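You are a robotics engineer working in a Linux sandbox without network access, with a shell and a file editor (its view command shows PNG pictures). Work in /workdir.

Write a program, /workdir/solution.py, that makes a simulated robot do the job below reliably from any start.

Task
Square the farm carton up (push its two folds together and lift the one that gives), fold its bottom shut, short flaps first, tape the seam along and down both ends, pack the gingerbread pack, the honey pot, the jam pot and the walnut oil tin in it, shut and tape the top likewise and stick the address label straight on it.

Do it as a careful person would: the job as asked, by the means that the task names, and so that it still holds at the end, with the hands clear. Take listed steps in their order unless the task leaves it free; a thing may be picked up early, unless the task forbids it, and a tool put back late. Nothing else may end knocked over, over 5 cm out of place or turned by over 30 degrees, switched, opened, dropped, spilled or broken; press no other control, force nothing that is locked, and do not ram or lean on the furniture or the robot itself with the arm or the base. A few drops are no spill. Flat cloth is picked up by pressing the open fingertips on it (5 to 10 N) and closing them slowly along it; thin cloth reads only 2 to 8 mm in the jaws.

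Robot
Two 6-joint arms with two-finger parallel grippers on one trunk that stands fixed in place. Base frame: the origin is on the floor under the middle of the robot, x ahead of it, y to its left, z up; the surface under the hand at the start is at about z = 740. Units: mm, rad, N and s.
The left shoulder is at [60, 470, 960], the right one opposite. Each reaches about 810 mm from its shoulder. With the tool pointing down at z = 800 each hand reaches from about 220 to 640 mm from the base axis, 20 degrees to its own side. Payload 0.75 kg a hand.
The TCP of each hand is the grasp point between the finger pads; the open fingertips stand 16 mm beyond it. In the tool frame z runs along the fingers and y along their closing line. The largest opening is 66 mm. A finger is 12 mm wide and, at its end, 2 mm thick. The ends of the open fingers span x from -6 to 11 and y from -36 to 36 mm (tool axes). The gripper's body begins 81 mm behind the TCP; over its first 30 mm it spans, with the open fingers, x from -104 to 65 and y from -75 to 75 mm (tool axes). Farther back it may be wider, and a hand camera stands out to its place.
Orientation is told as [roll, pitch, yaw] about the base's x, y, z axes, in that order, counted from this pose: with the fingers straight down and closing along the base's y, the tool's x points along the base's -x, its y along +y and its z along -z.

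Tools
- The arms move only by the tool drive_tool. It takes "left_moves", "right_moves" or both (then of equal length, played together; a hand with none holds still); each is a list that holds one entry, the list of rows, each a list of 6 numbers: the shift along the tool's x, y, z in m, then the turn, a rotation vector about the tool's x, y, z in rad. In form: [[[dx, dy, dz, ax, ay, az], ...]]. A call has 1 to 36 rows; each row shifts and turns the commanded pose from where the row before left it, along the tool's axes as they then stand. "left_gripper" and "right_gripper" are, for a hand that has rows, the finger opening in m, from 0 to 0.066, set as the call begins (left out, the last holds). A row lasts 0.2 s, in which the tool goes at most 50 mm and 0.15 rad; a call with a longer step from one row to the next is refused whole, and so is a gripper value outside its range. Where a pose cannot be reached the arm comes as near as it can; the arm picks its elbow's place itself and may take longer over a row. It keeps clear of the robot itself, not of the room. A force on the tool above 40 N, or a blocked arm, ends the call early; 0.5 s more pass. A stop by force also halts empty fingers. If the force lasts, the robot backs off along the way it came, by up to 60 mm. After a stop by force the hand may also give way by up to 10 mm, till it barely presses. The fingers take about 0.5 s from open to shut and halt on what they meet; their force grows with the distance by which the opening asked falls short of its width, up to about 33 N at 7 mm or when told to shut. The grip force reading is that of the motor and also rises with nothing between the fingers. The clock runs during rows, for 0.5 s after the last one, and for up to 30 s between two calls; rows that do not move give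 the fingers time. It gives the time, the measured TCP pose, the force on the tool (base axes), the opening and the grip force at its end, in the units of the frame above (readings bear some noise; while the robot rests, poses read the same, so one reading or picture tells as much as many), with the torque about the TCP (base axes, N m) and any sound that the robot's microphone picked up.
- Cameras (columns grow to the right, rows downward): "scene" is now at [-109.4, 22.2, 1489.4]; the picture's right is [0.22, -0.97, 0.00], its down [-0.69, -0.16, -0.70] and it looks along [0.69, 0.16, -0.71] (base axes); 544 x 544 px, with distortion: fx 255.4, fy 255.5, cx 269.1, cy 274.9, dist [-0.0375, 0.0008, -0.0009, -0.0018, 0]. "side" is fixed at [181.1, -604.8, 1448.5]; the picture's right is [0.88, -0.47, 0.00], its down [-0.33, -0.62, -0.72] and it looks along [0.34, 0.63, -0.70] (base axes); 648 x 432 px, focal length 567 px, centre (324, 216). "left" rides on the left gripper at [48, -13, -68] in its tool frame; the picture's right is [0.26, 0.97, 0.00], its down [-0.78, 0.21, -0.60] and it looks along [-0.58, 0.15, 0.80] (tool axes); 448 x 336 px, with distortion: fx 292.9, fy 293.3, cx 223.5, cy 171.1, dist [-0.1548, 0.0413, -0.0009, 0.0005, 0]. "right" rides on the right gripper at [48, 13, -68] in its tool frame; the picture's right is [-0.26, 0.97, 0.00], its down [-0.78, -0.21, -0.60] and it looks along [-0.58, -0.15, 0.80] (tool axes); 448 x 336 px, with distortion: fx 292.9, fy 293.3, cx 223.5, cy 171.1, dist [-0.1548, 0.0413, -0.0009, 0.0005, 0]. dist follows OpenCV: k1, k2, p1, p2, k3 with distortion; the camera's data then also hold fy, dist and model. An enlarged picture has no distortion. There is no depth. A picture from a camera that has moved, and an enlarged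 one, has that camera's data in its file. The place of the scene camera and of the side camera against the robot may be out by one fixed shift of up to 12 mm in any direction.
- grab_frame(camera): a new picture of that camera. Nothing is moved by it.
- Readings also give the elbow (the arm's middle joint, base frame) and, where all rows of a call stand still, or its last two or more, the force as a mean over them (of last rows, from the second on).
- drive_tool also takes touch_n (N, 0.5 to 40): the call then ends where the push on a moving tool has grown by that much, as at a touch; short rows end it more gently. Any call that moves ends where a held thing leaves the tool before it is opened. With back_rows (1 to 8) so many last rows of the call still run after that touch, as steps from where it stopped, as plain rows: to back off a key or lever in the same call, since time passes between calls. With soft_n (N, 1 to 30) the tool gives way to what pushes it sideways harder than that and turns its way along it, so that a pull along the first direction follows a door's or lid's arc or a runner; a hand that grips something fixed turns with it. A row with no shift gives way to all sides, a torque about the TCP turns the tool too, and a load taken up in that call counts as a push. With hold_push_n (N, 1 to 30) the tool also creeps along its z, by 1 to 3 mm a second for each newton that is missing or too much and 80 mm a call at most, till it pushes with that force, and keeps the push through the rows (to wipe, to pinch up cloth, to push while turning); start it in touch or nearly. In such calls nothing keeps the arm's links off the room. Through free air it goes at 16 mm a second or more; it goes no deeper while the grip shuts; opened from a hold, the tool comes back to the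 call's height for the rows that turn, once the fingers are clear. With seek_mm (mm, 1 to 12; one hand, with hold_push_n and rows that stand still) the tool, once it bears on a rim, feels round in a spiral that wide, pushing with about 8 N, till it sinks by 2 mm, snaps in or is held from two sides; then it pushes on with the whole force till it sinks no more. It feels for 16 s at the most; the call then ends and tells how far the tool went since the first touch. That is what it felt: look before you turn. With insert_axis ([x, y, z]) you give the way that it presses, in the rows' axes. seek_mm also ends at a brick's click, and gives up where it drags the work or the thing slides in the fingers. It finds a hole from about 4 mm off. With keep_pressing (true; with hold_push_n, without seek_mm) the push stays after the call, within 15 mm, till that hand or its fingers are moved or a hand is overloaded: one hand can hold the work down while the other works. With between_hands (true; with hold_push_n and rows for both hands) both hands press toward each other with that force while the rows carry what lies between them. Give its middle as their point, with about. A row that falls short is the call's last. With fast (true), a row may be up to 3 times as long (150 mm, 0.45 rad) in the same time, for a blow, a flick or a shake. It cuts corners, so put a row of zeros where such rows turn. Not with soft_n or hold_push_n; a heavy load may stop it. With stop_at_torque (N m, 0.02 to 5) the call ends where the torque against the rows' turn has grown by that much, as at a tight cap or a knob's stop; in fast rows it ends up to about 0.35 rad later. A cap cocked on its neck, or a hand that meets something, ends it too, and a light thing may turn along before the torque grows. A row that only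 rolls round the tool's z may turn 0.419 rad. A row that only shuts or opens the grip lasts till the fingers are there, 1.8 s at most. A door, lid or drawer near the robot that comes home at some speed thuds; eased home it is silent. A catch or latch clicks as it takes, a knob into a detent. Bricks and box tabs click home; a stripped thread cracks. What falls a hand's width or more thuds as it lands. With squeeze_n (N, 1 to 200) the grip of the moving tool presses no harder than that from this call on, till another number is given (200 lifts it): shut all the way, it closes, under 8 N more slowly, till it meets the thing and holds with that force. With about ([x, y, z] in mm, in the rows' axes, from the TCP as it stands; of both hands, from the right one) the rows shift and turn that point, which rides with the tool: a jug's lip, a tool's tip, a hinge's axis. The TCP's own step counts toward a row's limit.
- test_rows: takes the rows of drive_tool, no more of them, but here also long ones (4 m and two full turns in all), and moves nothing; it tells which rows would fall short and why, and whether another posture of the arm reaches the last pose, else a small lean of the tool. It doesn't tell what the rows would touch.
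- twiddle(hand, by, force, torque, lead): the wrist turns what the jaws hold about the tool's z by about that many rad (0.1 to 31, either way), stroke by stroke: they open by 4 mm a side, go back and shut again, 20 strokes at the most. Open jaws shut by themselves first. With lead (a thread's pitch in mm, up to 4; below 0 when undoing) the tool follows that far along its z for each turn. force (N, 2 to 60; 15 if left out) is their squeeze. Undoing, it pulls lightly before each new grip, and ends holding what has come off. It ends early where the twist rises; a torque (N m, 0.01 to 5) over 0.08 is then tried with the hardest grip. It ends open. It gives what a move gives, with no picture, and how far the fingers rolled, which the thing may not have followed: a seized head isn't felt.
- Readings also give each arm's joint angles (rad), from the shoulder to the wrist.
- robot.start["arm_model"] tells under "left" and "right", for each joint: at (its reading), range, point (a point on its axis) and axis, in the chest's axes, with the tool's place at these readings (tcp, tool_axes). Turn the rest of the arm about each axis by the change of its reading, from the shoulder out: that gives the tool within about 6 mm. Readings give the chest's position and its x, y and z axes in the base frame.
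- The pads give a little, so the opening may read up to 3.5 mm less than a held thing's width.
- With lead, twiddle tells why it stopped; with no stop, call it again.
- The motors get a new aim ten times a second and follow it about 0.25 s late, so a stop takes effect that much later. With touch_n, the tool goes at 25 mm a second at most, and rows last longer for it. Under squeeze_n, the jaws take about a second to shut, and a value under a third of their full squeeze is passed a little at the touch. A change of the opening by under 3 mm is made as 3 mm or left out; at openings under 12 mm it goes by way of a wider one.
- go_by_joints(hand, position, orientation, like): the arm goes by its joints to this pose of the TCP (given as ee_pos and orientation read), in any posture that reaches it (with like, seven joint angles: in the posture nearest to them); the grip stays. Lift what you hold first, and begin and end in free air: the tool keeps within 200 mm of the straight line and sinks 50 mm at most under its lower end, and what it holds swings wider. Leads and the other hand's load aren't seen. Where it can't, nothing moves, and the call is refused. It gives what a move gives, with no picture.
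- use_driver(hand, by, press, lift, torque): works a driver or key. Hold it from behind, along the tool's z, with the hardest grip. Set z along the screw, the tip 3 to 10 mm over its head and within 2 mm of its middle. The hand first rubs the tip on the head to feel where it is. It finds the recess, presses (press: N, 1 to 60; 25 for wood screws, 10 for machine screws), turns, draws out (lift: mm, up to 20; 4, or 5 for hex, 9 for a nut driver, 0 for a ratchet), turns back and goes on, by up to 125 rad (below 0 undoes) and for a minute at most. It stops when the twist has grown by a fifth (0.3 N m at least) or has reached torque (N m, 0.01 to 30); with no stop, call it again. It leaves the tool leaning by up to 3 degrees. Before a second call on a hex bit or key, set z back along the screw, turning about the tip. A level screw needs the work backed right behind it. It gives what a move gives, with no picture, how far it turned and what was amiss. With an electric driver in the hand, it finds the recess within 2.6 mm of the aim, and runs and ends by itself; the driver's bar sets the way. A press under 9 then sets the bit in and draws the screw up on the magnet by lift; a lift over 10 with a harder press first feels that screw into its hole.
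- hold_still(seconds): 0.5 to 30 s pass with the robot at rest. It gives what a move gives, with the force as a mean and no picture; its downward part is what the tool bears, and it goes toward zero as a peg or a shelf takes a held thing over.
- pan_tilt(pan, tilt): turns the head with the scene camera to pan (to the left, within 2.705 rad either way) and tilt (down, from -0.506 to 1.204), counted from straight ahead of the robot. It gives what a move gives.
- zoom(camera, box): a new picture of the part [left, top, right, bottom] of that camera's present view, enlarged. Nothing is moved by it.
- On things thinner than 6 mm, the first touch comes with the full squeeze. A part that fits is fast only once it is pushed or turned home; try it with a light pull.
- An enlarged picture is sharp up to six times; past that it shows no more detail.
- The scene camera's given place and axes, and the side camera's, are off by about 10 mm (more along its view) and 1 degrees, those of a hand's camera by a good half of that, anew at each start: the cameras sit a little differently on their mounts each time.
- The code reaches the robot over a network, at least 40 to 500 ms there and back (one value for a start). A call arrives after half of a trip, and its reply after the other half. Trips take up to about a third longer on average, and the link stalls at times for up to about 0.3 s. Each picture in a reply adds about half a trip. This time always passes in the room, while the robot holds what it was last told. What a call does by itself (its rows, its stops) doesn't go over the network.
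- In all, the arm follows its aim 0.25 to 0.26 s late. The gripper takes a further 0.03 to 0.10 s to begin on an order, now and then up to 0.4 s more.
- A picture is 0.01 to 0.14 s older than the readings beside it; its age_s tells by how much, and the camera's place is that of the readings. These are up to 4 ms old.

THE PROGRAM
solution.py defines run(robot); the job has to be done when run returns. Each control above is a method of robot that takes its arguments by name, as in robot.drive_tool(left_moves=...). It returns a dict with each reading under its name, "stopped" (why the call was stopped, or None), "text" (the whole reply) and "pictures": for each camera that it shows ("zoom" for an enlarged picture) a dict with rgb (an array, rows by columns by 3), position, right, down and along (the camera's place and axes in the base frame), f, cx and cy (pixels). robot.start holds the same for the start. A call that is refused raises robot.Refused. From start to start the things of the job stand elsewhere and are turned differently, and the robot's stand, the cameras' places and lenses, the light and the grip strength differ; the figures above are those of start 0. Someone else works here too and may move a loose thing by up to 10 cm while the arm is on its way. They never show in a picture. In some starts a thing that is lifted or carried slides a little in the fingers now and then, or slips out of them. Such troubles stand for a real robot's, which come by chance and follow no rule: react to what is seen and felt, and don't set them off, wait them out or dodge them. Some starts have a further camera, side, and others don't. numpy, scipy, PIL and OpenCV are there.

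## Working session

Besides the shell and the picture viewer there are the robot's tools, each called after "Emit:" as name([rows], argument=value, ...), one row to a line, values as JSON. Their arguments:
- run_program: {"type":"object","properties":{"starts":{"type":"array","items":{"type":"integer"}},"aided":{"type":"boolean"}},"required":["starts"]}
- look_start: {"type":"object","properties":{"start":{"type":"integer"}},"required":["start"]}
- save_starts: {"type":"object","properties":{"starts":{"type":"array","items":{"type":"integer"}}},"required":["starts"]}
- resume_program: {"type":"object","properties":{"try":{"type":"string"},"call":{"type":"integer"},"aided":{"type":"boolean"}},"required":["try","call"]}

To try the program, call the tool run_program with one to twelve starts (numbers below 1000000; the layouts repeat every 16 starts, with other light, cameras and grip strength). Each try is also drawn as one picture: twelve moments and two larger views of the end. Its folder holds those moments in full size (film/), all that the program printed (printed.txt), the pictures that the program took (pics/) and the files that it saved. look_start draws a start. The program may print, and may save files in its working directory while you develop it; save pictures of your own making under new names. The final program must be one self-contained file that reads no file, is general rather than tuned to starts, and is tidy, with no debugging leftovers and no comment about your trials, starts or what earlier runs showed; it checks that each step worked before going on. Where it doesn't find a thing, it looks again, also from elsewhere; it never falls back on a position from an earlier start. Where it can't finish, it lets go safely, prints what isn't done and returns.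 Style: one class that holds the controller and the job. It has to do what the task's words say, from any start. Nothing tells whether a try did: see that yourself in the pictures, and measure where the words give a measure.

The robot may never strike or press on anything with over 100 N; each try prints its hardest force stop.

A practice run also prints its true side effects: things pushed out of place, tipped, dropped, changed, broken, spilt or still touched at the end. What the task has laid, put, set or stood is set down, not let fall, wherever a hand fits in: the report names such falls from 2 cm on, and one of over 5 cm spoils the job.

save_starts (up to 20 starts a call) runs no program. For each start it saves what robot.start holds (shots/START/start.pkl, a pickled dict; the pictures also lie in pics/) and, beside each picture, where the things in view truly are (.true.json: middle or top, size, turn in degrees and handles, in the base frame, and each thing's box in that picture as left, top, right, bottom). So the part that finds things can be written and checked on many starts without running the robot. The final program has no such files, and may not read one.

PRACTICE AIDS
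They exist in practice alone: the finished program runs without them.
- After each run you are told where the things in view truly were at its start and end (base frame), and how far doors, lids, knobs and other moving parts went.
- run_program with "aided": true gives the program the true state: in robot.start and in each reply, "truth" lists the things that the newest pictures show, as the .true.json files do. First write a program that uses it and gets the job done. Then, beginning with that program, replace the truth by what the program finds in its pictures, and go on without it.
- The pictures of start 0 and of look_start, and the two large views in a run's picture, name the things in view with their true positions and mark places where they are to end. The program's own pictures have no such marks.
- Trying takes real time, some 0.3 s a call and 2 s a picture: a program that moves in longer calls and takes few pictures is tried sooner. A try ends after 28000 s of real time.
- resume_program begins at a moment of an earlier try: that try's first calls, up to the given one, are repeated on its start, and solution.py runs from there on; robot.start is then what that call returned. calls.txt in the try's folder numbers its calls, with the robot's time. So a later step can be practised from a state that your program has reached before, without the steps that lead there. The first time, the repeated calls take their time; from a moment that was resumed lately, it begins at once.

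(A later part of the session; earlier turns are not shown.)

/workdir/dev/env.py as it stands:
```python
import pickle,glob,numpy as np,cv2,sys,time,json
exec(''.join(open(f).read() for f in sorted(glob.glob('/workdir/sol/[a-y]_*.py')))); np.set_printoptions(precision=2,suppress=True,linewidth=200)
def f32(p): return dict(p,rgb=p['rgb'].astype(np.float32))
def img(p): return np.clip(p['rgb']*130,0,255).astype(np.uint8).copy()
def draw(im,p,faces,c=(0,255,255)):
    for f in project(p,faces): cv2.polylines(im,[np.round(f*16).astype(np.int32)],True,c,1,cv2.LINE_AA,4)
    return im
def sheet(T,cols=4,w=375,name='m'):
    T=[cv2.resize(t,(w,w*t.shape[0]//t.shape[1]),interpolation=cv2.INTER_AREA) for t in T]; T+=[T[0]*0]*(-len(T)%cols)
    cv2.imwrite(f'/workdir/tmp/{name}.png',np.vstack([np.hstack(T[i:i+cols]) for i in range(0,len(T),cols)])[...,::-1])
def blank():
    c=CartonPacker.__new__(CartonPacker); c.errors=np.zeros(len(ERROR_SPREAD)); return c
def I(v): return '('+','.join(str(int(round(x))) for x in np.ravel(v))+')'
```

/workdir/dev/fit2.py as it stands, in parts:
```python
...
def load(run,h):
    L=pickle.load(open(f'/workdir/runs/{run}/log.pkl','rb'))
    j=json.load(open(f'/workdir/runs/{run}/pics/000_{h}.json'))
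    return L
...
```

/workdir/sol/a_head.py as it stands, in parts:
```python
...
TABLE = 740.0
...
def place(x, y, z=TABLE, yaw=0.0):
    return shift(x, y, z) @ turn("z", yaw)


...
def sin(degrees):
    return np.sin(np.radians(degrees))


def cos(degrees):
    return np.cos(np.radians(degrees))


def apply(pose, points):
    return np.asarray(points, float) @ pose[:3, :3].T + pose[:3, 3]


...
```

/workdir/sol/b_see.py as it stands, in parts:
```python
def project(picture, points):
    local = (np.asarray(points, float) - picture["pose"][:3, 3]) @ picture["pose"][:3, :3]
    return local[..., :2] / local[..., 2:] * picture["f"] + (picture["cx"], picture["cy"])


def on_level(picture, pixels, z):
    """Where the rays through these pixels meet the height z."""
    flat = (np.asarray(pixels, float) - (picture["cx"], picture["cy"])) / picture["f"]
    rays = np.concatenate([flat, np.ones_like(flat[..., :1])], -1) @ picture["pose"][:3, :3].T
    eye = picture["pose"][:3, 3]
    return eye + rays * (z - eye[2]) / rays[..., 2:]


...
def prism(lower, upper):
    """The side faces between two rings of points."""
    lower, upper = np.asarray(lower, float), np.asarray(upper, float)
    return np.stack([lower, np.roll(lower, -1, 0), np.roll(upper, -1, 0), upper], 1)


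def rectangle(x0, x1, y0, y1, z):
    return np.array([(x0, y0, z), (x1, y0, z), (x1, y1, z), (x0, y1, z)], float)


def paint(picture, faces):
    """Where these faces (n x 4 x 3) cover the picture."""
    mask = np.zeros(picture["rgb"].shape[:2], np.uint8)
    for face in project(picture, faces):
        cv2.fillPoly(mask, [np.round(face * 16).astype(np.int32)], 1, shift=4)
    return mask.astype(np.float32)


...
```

Emit:
run_program(starts=[0,2,3,6,10,14], aided=true)

```text
start 0: the program ran to its end; ended at 67 s after 54 calls; force stops 0; side effects: none; picture: runs/085_start0/film.png
truly, at the start (base frame, mm): gingerbread pack middle [371.0, 338.0, 761.0], turned 119.0 degrees; farm carton inside top [365.0, -22.0, 823.0], turned -11.0 degrees; honey pot middle [317.0, -242.0, 769.0], turned 121.0 degrees; jam pot middle [633.0, -263.0, 769.0], turned -9.0 degrees; walnut oil tin middle [270.0, 254.0, 774.0], turned -99.0 degrees; address label middle [544.0, 269.0, 815.0], turned -104.0 degrees; label feeder middle [576.0, 261.0, 777.0], turned -104.0 degrees; farm carton left top flap middle [364.0, 123.0, 748.0], turned to 0.0 degrees (shut 90.0, open 0.0); farm carton front top flap middle [394.0, 121.0, 742.0], turned to 0.0 degrees (shut 90.0, open 0.0); farm carton left bottom flap middle [327.0, -58.0, 748.0], turned to 0.0 degrees (shut 90.0, open 0.0); farm carton front bottom flap middle [356.0, -68.0, 742.0], turned to 0.0 degrees (shut 90.0, open 0.0); farm carton back top flap middle [551.0, 89.0, 751.0], turned to 0.0 degrees (shut 90.0, open 0.0); farm carton left wall middle [346.0, 32.0, 748.0], turned to 2.0 degrees (shut 90.0, open 0.0); farm carton back wall middle [532.0, -5.0, 751.0], turned to 178.0 degrees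 (shut 90.0, open 0.0); farm carton back bottom flap middle [513.0, -100.0, 751.0], turned to 0.0 degrees (shut 90.0, open 0.0); farm carton right bottom flap middle [543.0, -102.0, 745.0], turned to -0.0 degrees (shut 90.0, open 0.0)
truly, at the end (base frame, mm): farm carton middle [375.0, 26.0, 742.0], turned -11.0 degrees; gingerbread pack middle [371.0, 338.0, 761.0], turned 119.0 degrees; farm carton inside top [365.0, -22.0, 823.0], turned -11.0 degrees; honey pot middle [317.0, -242.0, 769.0], turned 121.0 degrees; jam pot middle [633.0, -263.0, 769.0], turned -9.0 degrees; walnut oil tin middle [270.0, 254.0, 774.0], turned -99.0 degrees; address label middle [544.0, 269.0, 815.0], turned -104.0 degrees; red tape gun middle [453.0, -437.0, 769.0], turned 4.0 degrees
truly, parts that move: farm carton left top flap turns from 90 (shut) to 0 (open) degrees: 0 at the start, 0 to 0 on the way, 0 at the end; farm carton front top flap turns from 90 (shut) to 0 (open) degrees: 0 at the start, 0 to 0 on the way, 0 at the end; farm carton left bottom flap turns from 90 (shut) to 0 (open) degrees: 0 at the start, 0 to 0 on the way, 0 at the end; farm carton front bottom flap turns from 90 (shut) to 0 (open) degrees: 0 at the start, 0 to 0 on the way, 0 at the end; farm carton back top flap turns from 90 (shut) to 0 (open) degrees: 0 at the start, 0 to 0 on the way, 0 at the end; farm carton left wall turns from 90 (shut) to 0 (open) degrees: 2 at the start, 2 to 2 on the way, 2 at the end; farm carton back wall turns from 90 (shut) to 0 (open) degrees: 178 at the start, 178 to 178 on the way, 178 at the end; farm carton back bottom flap turns from 90 (shut) to 0 (open) degrees: 0 at the start, 0 to 0 on the way, 0 at the end
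(3,0,1,-9,-1,4,3,-3,0,1,0,0,-1,0,0,-1,-1,-3,4,0,0,1,2,-3,-7,0,-1,0)
== cal call 54 t66

start 2: the program ran to its end; ended at 71 s after 54 calls; force stops 0; side effects: none; picture: runs/085_start2/film.png
truly, at the start (base frame, mm): farm carton middle [449.0, 17.0, 742.0], turned -93.0 degrees; gingerbread pack middle [274.0, 55.0, 761.0], turned 98.0 degrees; farm carton inside top [400.0, 20.0, 823.0], turned -93.0 degrees; honey pot middle [322.0, -289.0, 769.0], turned -107.0 degrees; jam pot middle [443.0, -315.0, 769.0], turned -101.0 degrees; walnut oil tin middle [444.0, 340.0, 774.0], turned 4.0 degrees; address label middle [554.0, 194.0, 815.0], turned -92.0 degrees; farm carton left bottom flap middle [358.0, 52.0, 748.0], turned to 0.0 degrees (shut 90.0, open 0.0); farm carton back bottom flap middle [345.0, -137.0, 751.0], turned to 0.0 degrees (shut 90.0, open 0.0); farm carton front bottom flap middle [353.0, 22.0, 742.0], turned to 0.0 degrees (shut 90.0, open 0.0); farm carton back wall middle [441.0, -142.0, 751.0], turned to 178.0 degrees (shut 90.0, open 0.0); farm carton left wall middle [451.0, 47.0, 748.0], turned to 2.0 degrees (shut 90.0, open 0.0); farm carton right wall middle [439.0, -173.0, 745.0], turned to 2.0 degrees (shut 90.0, open 0.0); farm carton back top flap middle [537.0, -147.0, 751.0], turned to 0.0 degrees (shut 90.0, open 0.0); farm carton right top flap middle [532.0, -177.0, 745.0], turned to -0.0 degrees (shut 90.0, open 0.0); farm carton left top flap middle [543.0, 43.0, 748.0], turned to 0.0 degrees (shut 90.0, open 0.0)
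truly, at the end (base frame, mm): farm carton middle [449.0, 17.0, 742.0], turned -93.0 degrees; gingerbread pack middle [274.0, 55.0, 761.0], turned 98.0 degrees; farm carton inside top [400.0, 20.0, 823.0], turned -93.0 degrees; honey pot middle [322.0, -289.0, 769.0], turned -107.0 degrees; jam pot middle [443.0, -315.0, 769.0], turned -101.0 degrees; walnut oil tin middle [444.0, 340.0, 774.0], turned 4.0 degrees; address label middle [554.0, 194.0, 815.0], turned -92.0 degrees; red tape gun middle [496.0, -454.0, 769.0], turned 1.0 degrees
truly, parts that move: farm carton left bottom flap turns from 90 (shut) to 0 (open) degrees: 0 at the start, 0 to 0 on the way, 0 at the end; farm carton back bottom flap turns from 90 (shut) to 0 (open) degrees: 0 at the start, 0 to 0 on the way, 0 at the end; farm carton front bottom flap turns from 90 (shut) to 0 (open) degrees: 0 at the start, 0 to 0 on the way, 0 at the end; farm carton back wall turns from 90 (shut) to 0 (open) degrees: 178 at the start, 178 to 178 on the way, 178 at the end; farm carton left wall turns from 90 (shut) to 0 (open) degrees: 2 at the start, 2 to 2 on the way, 2 at the end; farm carton right wall turns from 90 (shut) to 0 (open) degrees: 2 at the start, 2 to 2 on the way, 2 at the end; farm carton back top flap turns from 90 (shut) to 0 (open) degrees: 0 at the start, 0 to 0 on the way, 0 at the end; farm carton right top flap turns from 90 (shut) to 0 (open) degrees: -0 at the start, -0 to -0 on the way, -0 at the end
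(0,0,0,0,1,-1,-1,-2,0,0,0,1,0,0,-4,1,2,1,2,0,0,0,0,-5,-1,-1,0,1)
== cal call 54 t69

start 3: the program ran to its end; ended at 65 s after 54 calls; force stops 0; side effects: none; picture: runs/085_start3/film.png
truly, at the start (base frame, mm): gingerbread pack middle [309.0, 289.0, 761.0], turned -1.0 degrees; farm carton inside top [437.0, -23.0, 823.0], turned -173.0 degrees; honey pot middle [238.0, -318.0, 769.0], turned 131.0 degrees; jam pot middle [433.0, -260.0, 769.0], turned -171.0 degrees; walnut oil tin middle [292.0, 142.0, 774.0], turned -47.0 degrees; address label middle [483.0, 212.0, 815.0], turned -63.0 degrees; label feeder middle [512.0, 227.0, 777.0], turned -63.0 degrees; farm carton front bottom flap middle [431.0, 24.0, 742.0], turned to 0.0 degrees (shut 90.0, open 0.0); farm carton left bottom flap middle [462.0, 24.0, 748.0], turned to 0.0 degrees (shut 90.0, open 0.0); farm carton back bottom flap middle [273.0, 4.0, 751.0], turned to 0.0 degrees (shut 90.0, open 0.0); farm carton back wall middle [285.0, -92.0, 751.0], turned to 178.0 degrees (shut 90.0, open 0.0); farm carton back top flap middle [297.0, -188.0, 751.0], turned to 0.0 degrees (shut 90.0, open 0.0); farm carton left wall middle [473.0, -68.0, 748.0], turned to 2.0 degrees (shut 90.0, open 0.0); farm carton front top flap middle [455.0, -167.0, 742.0], turned to 0.0 degrees (shut 90.0, open 0.0); farm carton left top flap middle [485.0, -160.0, 748.0], turned to 0.0 degrees (shut 90.0, open 0.0)
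truly, at the end (base frame, mm): gingerbread pack middle [309.0, 289.0, 761.0], turned -1.0 degrees; farm carton inside top [437.0, -23.0, 823.0], turned -173.0 degrees; honey pot middle [238.0, -318.0, 769.0], turned 131.0 degrees; jam pot middle [433.0, -260.0, 769.0], turned -171.0 degrees; walnut oil tin middle [292.0, 142.0, 774.0], turned -47.0 degrees; address label middle [483.0, 212.0, 815.0], turned -63.0 degrees; red tape gun middle [348.0, -501.0, 769.0], turned -2.0 degrees
truly, parts that move: farm carton front bottom flap turns from 90 (shut) to 0 (open) degrees: 0 at the start, 0 to 0 on the way, 0 at the end; farm carton left bottom flap turns from 90 (shut) to 0 (open) degrees: 0 at the start, 0 to 0 on the way, 0 at the end; farm carton back bottom flap turns from 90 (shut) to 0 (open) degrees: 0 at the start, 0 to 0 on the way, 0 at the end; farm carton back wall turns from 90 (shut) to 0 (open) degrees: 178 at the start, 178 to 178 on the way, 178 at the end; farm carton back top flap turns from 90 (shut) to 0 (open) degrees: 0 at the start, 0 to 0 on the way, 0 at the end; farm carton left wall turns from 90 (shut) to 0 (open) degrees: 2 at the start, 2 to 2 on the way, 2 at the end; farm carton front top flap turns from 90 (shut) to 0 (open) degrees: 0 at the start, 0 to 0 on the way, 0 at the end; farm carton left top flap turns from 90 (shut) to 0 (open) degrees: 0 at the start, 0 to 0 on the way, 0 at the end
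(-1,0,0,2,2,-1,3,2,0,0,1,0,0,1,1,0,1,-2,-1,0,0,0,-8,-9,-8,1,-1,-1)
== cal call 54 t64

start 6: the program ran to its end; ended at 62 s after 54 calls; force stops 0; side effects: none; picture: runs/085_start6/film.png
truly, at the start (base frame, mm): farm carton middle [339.0, 80.0, 742.0], turned -99.0 degrees; gingerbread pack middle [251.0, 327.0, 761.0], turned -13.0 degrees; farm carton inside top [290.0, 88.0, 823.0], turned -99.0 degrees; honey pot middle [218.0, -236.0, 769.0], turned 55.0 degrees; jam pot middle [384.0, -225.0, 769.0], turned -70.0 degrees; walnut oil tin middle [313.0, 449.0, 774.0], turned -149.0 degrees; address label middle [383.0, 306.0, 815.0], turned -75.0 degrees; farm carton back wall middle [314.0, -78.0, 751.0], turned to 178.0 degrees (shut 90.0, open 0.0); farm carton back top flap middle [409.0, -93.0, 751.0], turned to 0.0 degrees (shut 90.0, open 0.0); farm carton back bottom flap middle [219.0, -62.0, 751.0], turned to 0.0 degrees (shut 90.0, open 0.0); label feeder middle [415.0, 315.0, 777.0], turned -75.0 degrees; farm carton front top flap middle [434.0, 65.0, 742.0], turned to 0.0 degrees (shut 90.0, open 0.0); farm carton left wall middle [344.0, 110.0, 748.0], turned to 2.0 degrees (shut 90.0, open 0.0); farm carton left top flap middle [435.0, 95.0, 748.0], turned to 0.0 degrees (shut 90.0, open 0.0); farm carton front bottom flap middle [244.0, 95.0, 742.0], turned to 0.0 degrees (shut 90.0, open 0.0); farm carton left bottom flap middle [252.0, 125.0, 748.0], turned to 0.0 degrees (shut 90.0, open 0.0)
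truly, at the end (base frame, mm): farm carton middle [339.0, 80.0, 742.0], turned -99.0 degrees; gingerbread pack middle [251.0, 327.0, 761.0], turned -13.0 degrees; farm carton inside top [290.0, 88.0, 823.0], turned -99.0 degrees; honey pot middle [218.0, -236.0, 769.0], turned 55.0 degrees; jam pot middle [384.0, -225.0, 769.0], turned -70.0 degrees; walnut oil tin middle [313.0, 449.0, 774.0], turned -149.0 degrees; address label middle [383.0, 306.0, 815.0], turned -75.0 degrees; red tape gun middle [396.0, -383.0, 769.0], turned 9.0 degrees; label feeder middle [415.0, 315.0, 777.0], turned -75.0 degrees
truly, parts that move: farm carton back wall turns from 90 (shut) to 0 (open) degrees: 178 at the start, 178 to 178 on the way, 178 at the end; farm carton back top flap turns from 90 (shut) to 0 (open) degrees: 0 at the start, 0 to 0 on the way, 0 at the end; farm carton back bottom flap turns from 90 (shut) to 0 (open) degrees: 0 at the start, 0 to 0 on the way, 0 at the end; farm carton front top flap turns from 90 (shut) to 0 (open) degrees: 0 at the start, 0 to 0 on the way, 0 at the end; farm carton left wall turns from 90 (shut) to 0 (open) degrees: 2 at the start, 2 to 2 on the way, 2 at the end; farm carton left top flap turns from 90 (shut) to 0 (open) degrees: 0 at the start, 0 to 0 on the way, 0 at the end; farm carton front bottom flap turns from 90 (shut) to 0 (open) degrees: 0 at the start, 0 to 0 on the way, 0 at the end; farm carton left bottom flap turns from 90 (shut) to 0 (open) degrees: 0 at the start, 0 to 0 on the way, 0 at the end
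(0,0,0,1,-1,2,3,2,0,0,0,0,0,0,2,-2,-1,-2,-1,0,0,0,-6,-6,4,0,-1,0)
== cal call 54 t61

start 10: the program ran to its end; ended at 76 s after 54 calls; force stops 0; side effects: none; picture: runs/085_start10/film.png
truly, at the start (base frame, mm): farm carton middle [274.0, -55.0, 742.0], turned -68.0 degrees; gingerbread pack middle [279.0, 168.0, 761.0], turned 160.0 degrees; farm carton inside top [228.0, -74.0, 823.0], turned -68.0 degrees; honey pot middle [214.0, -417.0, 769.0], turned 2.0 degrees; jam pot middle [308.0, -415.0, 769.0], turned -97.0 degrees; walnut oil tin middle [340.0, 261.0, 774.0], turned 65.0 degrees; address label middle [539.0, 67.0, 815.0], turned -81.0 degrees; farm carton back wall middle [334.0, -203.0, 751.0], turned to 178.0 degrees (shut 90.0, open 0.0); farm carton left top flap middle [348.0, 8.0, 748.0], turned to 0.0 degrees (shut 90.0, open 0.0); farm carton back top flap middle [424.0, -166.0, 751.0], turned to 0.0 degrees (shut 90.0, open 0.0); farm carton front top flap middle [363.0, -18.0, 742.0], turned to 0.0 degrees (shut 90.0, open 0.0); farm carton back bottom flap middle [245.0, -239.0, 751.0], turned to 0.0 degrees (shut 90.0, open 0.0); farm carton left wall middle [262.0, -27.0, 748.0], turned to 2.0 degrees (shut 90.0, open 0.0); label feeder middle [572.0, 72.0, 777.0], turned -81.0 degrees; farm carton left bottom flap middle [177.0, -62.0, 748.0], turned to 0.0 degrees (shut 90.0, open 0.0); leaflet middle [679.0, -241.0, 873.0], turned -104.0 degrees
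truly, at the end (base frame, mm): farm carton middle [274.0, -55.0, 742.0], turned -68.0 degrees; gingerbread pack middle [279.0, 168.0, 761.0], turned 160.0 degrees; farm carton inside top [228.0, -74.0, 823.0], turned -68.0 degrees; honey pot middle [214.0, -417.0, 769.0], turned 2.0 degrees; jam pot middle [308.0, -415.0, 769.0], turned -97.0 degrees; walnut oil tin middle [340.0, 261.0, 774.0], turned 65.0 degrees; address label middle [539.0, 67.0, 815.0], turned -81.0 degrees; red tape gun middle [429.0, -585.0, 769.0], turned -10.0 degrees
truly, parts that move: farm carton back wall turns from 90 (shut) to 0 (open) degrees: 178 at the start, 178 to 178 on the way, 178 at the end; farm carton left top flap turns from 90 (shut) to 0 (open) degrees: 0 at the start, 0 to 0 on the way, 0 at the end; farm carton back top flap turns from 90 (shut) to 0 (open) degrees: 0 at the start, 0 to 0 on the way, 0 at the end; farm carton front top flap turns from 90 (shut) to 0 (open) degrees: 0 at the start, 0 to 0 on the way, 0 at the end; farm carton back bottom flap turns from 90 (shut) to 0 (open) degrees: 0 at the start, 0 to 0 on the way, 0 at the end; farm carton left wall turns from 90 (shut) to 0 (open) degrees: 2 at the start, 2 to 2 on the way, 2 at the end; farm carton left bottom flap turns from 90 (shut) to 0 (open) degrees: 0 at the start, 0 to 0 on the way, 0 at the end; farm carton front bottom flap turns from 90 (shut) to 0 (open) degrees: 0 at the start, 0 to 0 on the way, 0 at the end
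(0,0,0,-1,3,0,3,0,0,1,0,0,0,0,-1,1,3,-2,1,0,0,0,-8,-9,-13,-1,0,0)
== cal call 54 t74

start 14: the program ran to its end; ended at 58 s after 54 calls; force stops 0; side effects: none; picture: runs/085_start14/film.png
truly, at the start (base frame, mm): farm carton middle [473.0, -89.0, 742.0], turned -88.0 degrees; gingerbread pack middle [352.0, 246.0, 761.0], turned -10.0 degrees; farm carton inside top [424.0, -91.0, 823.0], turned -88.0 degrees; honey pot middle [360.0, -451.0, 769.0], turned -60.0 degrees; jam pot middle [452.0, -417.0, 769.0], turned -36.0 degrees; walnut oil tin middle [383.0, 86.0, 774.0], turned -2.0 degrees; address label middle [634.0, 120.0, 815.0], turned -64.0 degrees; farm carton left bottom flap middle [380.0, -63.0, 748.0], turned to 0.0 degrees (shut 90.0, open 0.0); farm carton front bottom flap middle [377.0, -93.0, 742.0], turned to 0.0 degrees (shut 90.0, open 0.0); farm carton left wall middle [472.0, -59.0, 748.0], turned to 2.0 degrees (shut 90.0, open 0.0); farm carton back bottom flap middle [384.0, -253.0, 751.0], turned to 0.0 degrees (shut 90.0, open 0.0); farm carton back wall middle [480.0, -249.0, 751.0], turned to 178.0 degrees (shut 90.0, open 0.0); farm carton left top flap middle [565.0, -55.0, 748.0], turned to 0.0 degrees (shut 90.0, open 0.0); farm carton front top flap middle [570.0, -85.0, 742.0], turned to 0.0 degrees (shut 90.0, open 0.0); farm carton back top flap middle [576.0, -245.0, 751.0], turned to 0.0 degrees (shut 90.0, open 0.0); label feeder middle [663.0, 134.0, 777.0], turned -64.0 degrees
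truly, at the end (base frame, mm): farm carton middle [473.0, -89.0, 742.0], turned -88.0 degrees; gingerbread pack middle [352.0, 246.0, 761.0], turned -10.0 degrees; farm carton inside top [424.0, -91.0, 823.0], turned -88.0 degrees; honey pot middle [360.0, -451.0, 769.0], turned -60.0 degrees; jam pot middle [452.0, -417.0, 769.0], turned -36.0 degrees; walnut oil tin middle [383.0, 86.0, 774.0], turned -2.0 degrees; address label middle [634.0, 120.0, 815.0], turned -64.0 degrees; farm carton right bottom flap middle [389.0, -283.0, 745.0], turned to -0.0 degrees (shut 90.0, open 0.0); farm carton back bottom flap middle [384.0, -253.0, 751.0], turned to 0.0 degrees (shut 90.0, open 0.0); red tape gun middle [526.0, -601.0, 769.0], turned -4.0 degrees
truly, parts that move: farm carton left bottom flap turns from 90 (shut) to 0 (open) degrees: 0 at the start, 0 to 0 on the way, 0 at the end; farm carton front bottom flap turns from 90 (shut) to 0 (open) degrees: 0 at the start, 0 to 0 on the way, 0 at the end; farm carton left wall turns from 90 (shut) to 0 (open) degrees: 2 at the start, 2 to 2 on the way, 2 at the end; farm carton back bottom flap turns from 90 (shut) to 0 (open) degrees: 0 at the start, 0 to 0 on the way, 0 at the end; farm carton back wall turns from 90 (shut) to 0 (open) degrees: 178 at the start, 178 to 178 on the way, 178 at the end; farm carton left top flap turns from 90 (shut) to 0 (open) degrees: 0 at the start, 0 to 0 on the way, 0 at the end; farm carton front top flap turns from 90 (shut) to 0 (open) degrees: 0 at the start, 0 to 0 on the way, 0 at the end; farm carton back top flap turns from 90 (shut) to 0 (open) degrees: 0 at the start, 0 to 0 on the way, 0 at the end
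(-2,0,0,6,0,4,-3,4,0,0,0,-1,-1,0,1,3,-2,4,-3,0,0,0,-8,-2,-17,-1,-1,0)
== cal call 54 t57
```

```bash
cd /workdir && cat > dev/over.py <<'E'
exec(open('/workdir/dev/env.py').read())
OV={}
for f in sorted(glob.glob('/workdir/runs/08[05]_start*/over.pkl'))+sorted(glob.glob('/workdir/runs/over_*.pkl')):
    o=pickle.load(open(f,'rb')); n=int(f.split('start')[1].split('/')[0].split('.')[0])
    OV[n]=([f32(p) for p in o[-2]],o[-1])
E
python3 - <<'E'
exec(open('/workdir/dev/over.py').read())
print({n:[p['rgb'].shape for p in OV[n][0]] for n in list(OV)[:4]})
sheet([img(OV[n][0][0]) for n in OV],3,520)
print(list(OV))
E
```

```text
{15: [(544, 544, 3), (544, 544, 3), (544, 544, 3), (544, 544, 3)], 5: [(544, 544, 3), (544, 544, 3), (544, 544, 3), (544, 544, 3)], 9: [(544, 544, 3), (544, 544, 3), (544, 544, 3), (544, 544, 3)], 0: [(544, 544, 3), (544, 544, 3), (544, 544, 3), (544, 544, 3)]}
[15, 5, 9, 0, 10, 14, 2, 3, 6]
```

View /workdir/tmp/m.png

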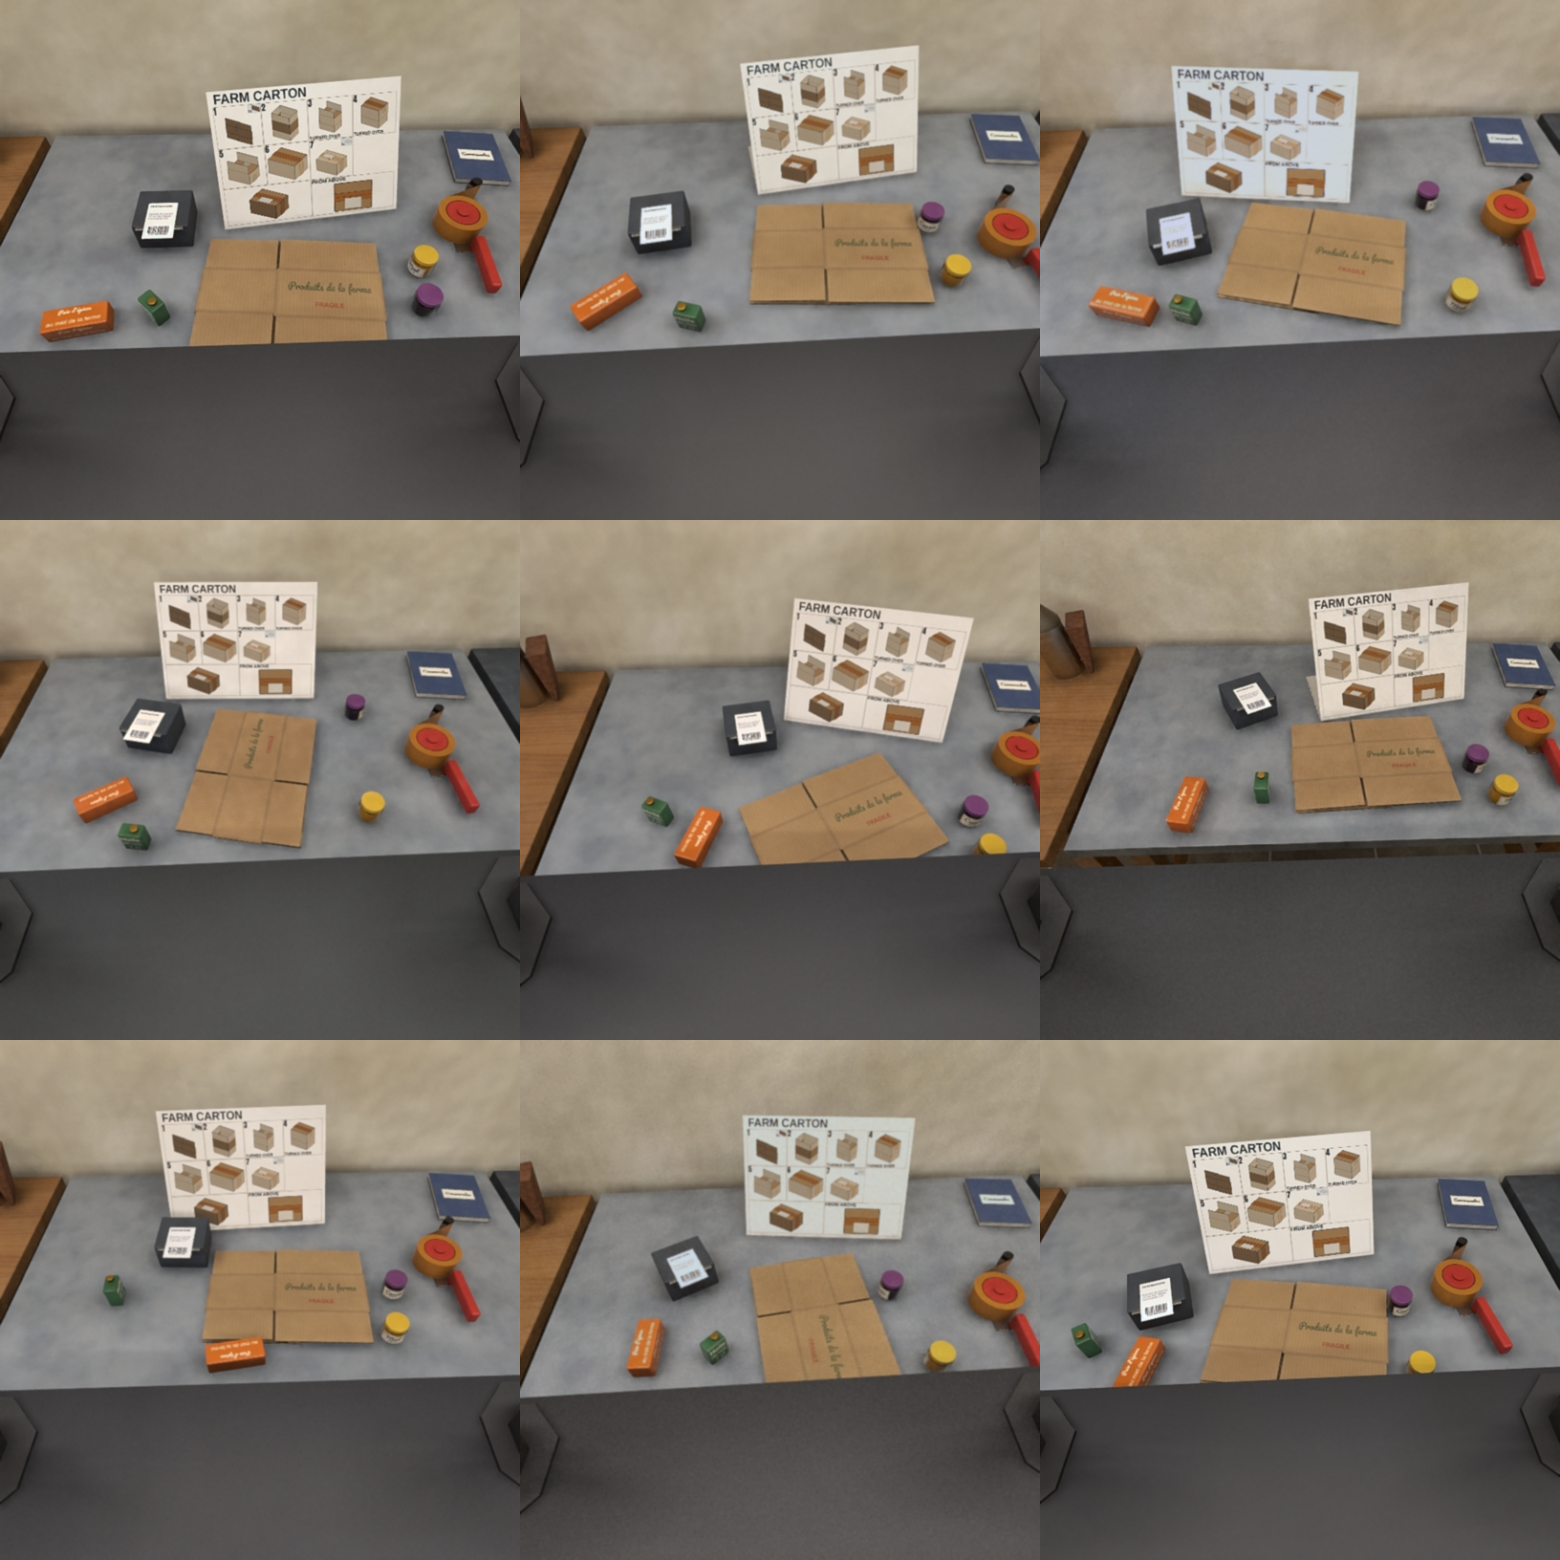

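```bash
cd /workdir && python3 - <<'E'
exec(open('/workdir/dev/over.py').read())
T=[]
for n in (0,14,3,9):
    P,t=OV[n]
    for name,r in (('gingerbread pack',85),('walnut oil tin',60),('honey pot',60),('jam pot',60),('label feeder',110),('red tape gun',170)):
        if name not in t: T.append(np.zeros((260,260,3),np.uint8)); continue
        c=np.array(t[name]['centre'],float)
        p=min(P[1:],key=lambda p:np.abs(project(p,c)-272).max())
        u,v=project(p,c); h=r*p['f']/np.linalg.norm(c-p['pose'][:3,3])
        T.append(cv2.warpAffine(img(p),np.float32([[130/h,0,130-u*130/h],[0,130/h,130-v*130/h]]),(260,260),flags=cv2.INTER_CUBIC))
sheet(T,6,260)
print(OV[0][1]['label feeder'],OV[0][1]['address label'],OV[0][1]['red tape gun'],OV[0][1]['walnut oil tin'],OV[10][1]['leaflet'])
E
```

```text
{'name': 'label feeder', 'centre': [576.0, 261.0, 777.0], 'size': [120.0, 118.0, 75.0], 'yaw': -104.0, 'tilt': 0, 'foot_top_z': [740.0, 815.0]} {'name': 'address label', 'centre': [544.0, 269.0, 815.0], 'size': [64.0, 100.0, 0.0], 'yaw': -104.0, 'tilt': 0, 'foot_top_z': [814.0, 816.0]} {'name': 'red tape gun', 'centre': [453.0, -437.0, 769.0], 'size': [307.0, 125.0, 58.0], 'yaw': 4.0, 'tilt': 0, 'foot_top_z': [740.0, 798.0], 'handles': [[361.0, -461.0, 769.0]]} {'name': 'walnut oil tin', 'centre': [270.0, 254.0, 774.0], 'size': [48.0, 30.0, 69.0], 'yaw': -99.0, 'tilt': 0, 'foot_top_z': [740.0, 809.0]} {'name': 'leaflet', 'centre': [679.0, -241.0, 873.0], 'size': [420.0, 193.0, 265.0], 'yaw': -104.0, 'tilt': 0, 'foot_top_z': [740.0, 1005.0]}
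```

View /workdir/tmp/m.png

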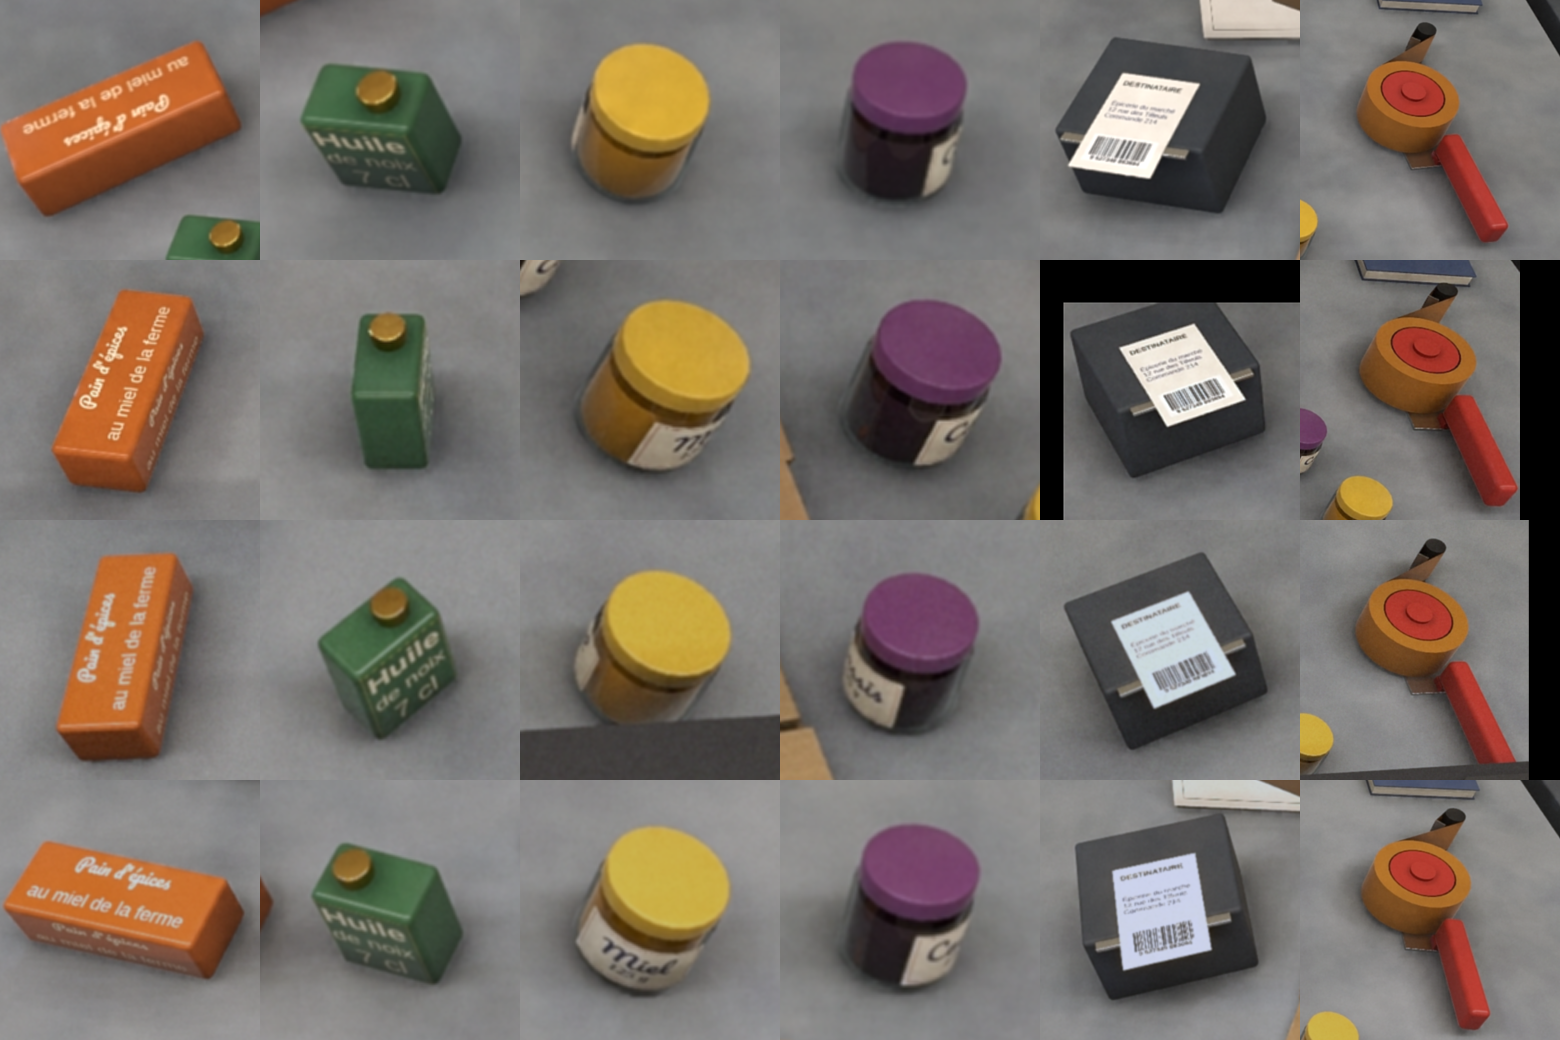

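```bash
cd /workdir && python3 - <<'E'
exec(open('/workdir/dev/over.py').read())
def block(x0,x1,y0,y1,z0,z1):
    a,b=rectangle(x0,x1,y0,y1,z0),rectangle(x0,x1,y0,y1,z1); return np.concatenate([prism(a,b),[b]])
def disc(x,y,r,z): 
    a=np.linspace(0,360,12,endpoint=False); return np.array([np.c_[x+r*cos(a),y+r*sin(a),a*0+z]])
S={'gingerbread pack':[block(-54,54,-19,19,5,37)],'walnut oil tin':[block(-19,19,-10,10,5,55)],'honey pot':[disc(0,0,20,58),disc(0,0,15,20)],'jam pot':[disc(0,0,20,58)],
 'red tape gun':[block(-145,-45,-23,-11,25,35),disc(23,6,25,58),disc(23,6,45,15)],'label feeder':[block(-55,-40,-50,50,10,70)],'address label':[block(-25,25,-45,45,75,75)],'farm carton':[block(-120,120,-100,250,8,8)]}
R={}
for n,(P,t) in OV.items():
    for name,shapes in S.items():
        if name not in t: continue
        c=np.array(t[name]['centre'],float); p=min(P[1:],key=lambda p:np.abs(project(p,c)-272).max())
        for i,f in enumerate(shapes):
            F=apply(place(c[0],c[1],TABLE,t[name]['yaw']+(-90 if name=='farm carton' else 0)),f)
            m=paint(p,F)>0; v,u=np.nonzero(m); keep=on_level(p,np.c_[u,v],833)[:,0]>185; rgb=p['rgb'][v[keep],u[keep]]+0.02
            a,b=np.log(rgb[:,0]/rgb[:,1]),np.log(rgb[:,1]/rgb[:,2])
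            R.setdefault((name,i),[]).append(np.percentile(np.c_[np.degrees(np.arctan2(b,a)),np.hypot(a,b),rgb.max(1)],[10,50,90],axis=0).T)
    p=P[0]; g=np.array([(x,y,TABLE) for x in range(270,700,10) for y in range(-550,550,10)]); px=project(p,g); ok=(px>0).all(1)&(px<543).all(1); u,v=px[ok].astype(int).T; rgb=p['rgb'][v,u]+.02
    a,b=np.log(rgb[:,0]/rgb[:,1]),np.log(rgb[:,1]/rgb[:,2]); s=np.hypot(a,b); k=s<.15
    R.setdefault(('table',0),[]).append(np.percentile(np.c_[s*0,s,rgb.max(1)][k],[10,50,90],axis=0).T)
for k,v in R.items():
    v=np.array(v); print(k,len(v),*[f"| {nm} {v[:,j,0].min():.2f} [{v[:,j,1].min():.2f} {v[:,j,1].max():.2f}] {v[:,j,2].max():.2f}" for j,nm in enumerate('hsv')])
E
```

```text
('gingerbread pack', 0) 9 | h 31.73 [46.15 54.38] 57.44 | s 0.27 [0.89 1.03] 1.23 | v 0.60 [1.46 1.60] 1.79
('walnut oil tin', 0) 9 | h 74.47 [124.51 135.84] 139.34 | s 0.13 [0.33 0.52] 0.98 | v 0.43 [0.52 0.74] 1.02
('honey pot', 0) 9 | h 77.07 [77.78 80.96] 81.49 | s 0.88 [0.91 1.14] 1.17 | v 1.41 [1.51 1.68] 1.71
('honey pot', 1) 9 | h 56.52 [72.59 78.31] 81.27 | s 0.18 [0.91 1.13] 1.59 | v 0.56 [0.94 1.50] 1.72
('jam pot', 0) 9 | h -41.00 [-40.55 -38.12] -37.08 | s 0.63 [0.68 0.73] 0.77 | v 0.83 [0.86 0.95] 0.96
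('red tape gun', 0) 9 | h 5.69 [7.33 9.54] 10.97 | s 0.94 [1.06 1.12] 1.16 | v 0.82 [0.89 1.37] 1.46
('red tape gun', 1) 9 | h 7.92 [9.97 11.58] 48.52 | s 1.02 [1.10 1.16] 1.25 | v 0.99 [1.29 1.41] 1.44
('red tape gun', 2) 9 | h 9.78 [57.68 61.19] 65.74 | s 0.69 [0.93 1.01] 1.16 | v 0.65 [0.92 1.14] 1.40
('label feeder', 0) 9 | h -149.09 [-114.20 43.71] 94.04 | s 0.01 [0.03 0.05] 0.11 | v 0.29 [0.43 1.59] 2.01
('address label', 0) 9 | h -168.25 [-142.66 66.62] 151.25 | s 0.01 [0.03 0.11] 0.12 | v 1.12 [1.71 1.96] 2.02
('farm carton', 0) 8 | h 53.68 [54.82 58.50] 59.35 | s 0.41 [0.43 0.44] 0.46 | v 1.17 [1.23 1.32] 1.37
('table', 0) 9 | h 0.00 [0.00 0.00] 0.00 | s 0.00 [0.01 0.01] 0.08 | v 0.77 [1.01 1.10] 1.74
```

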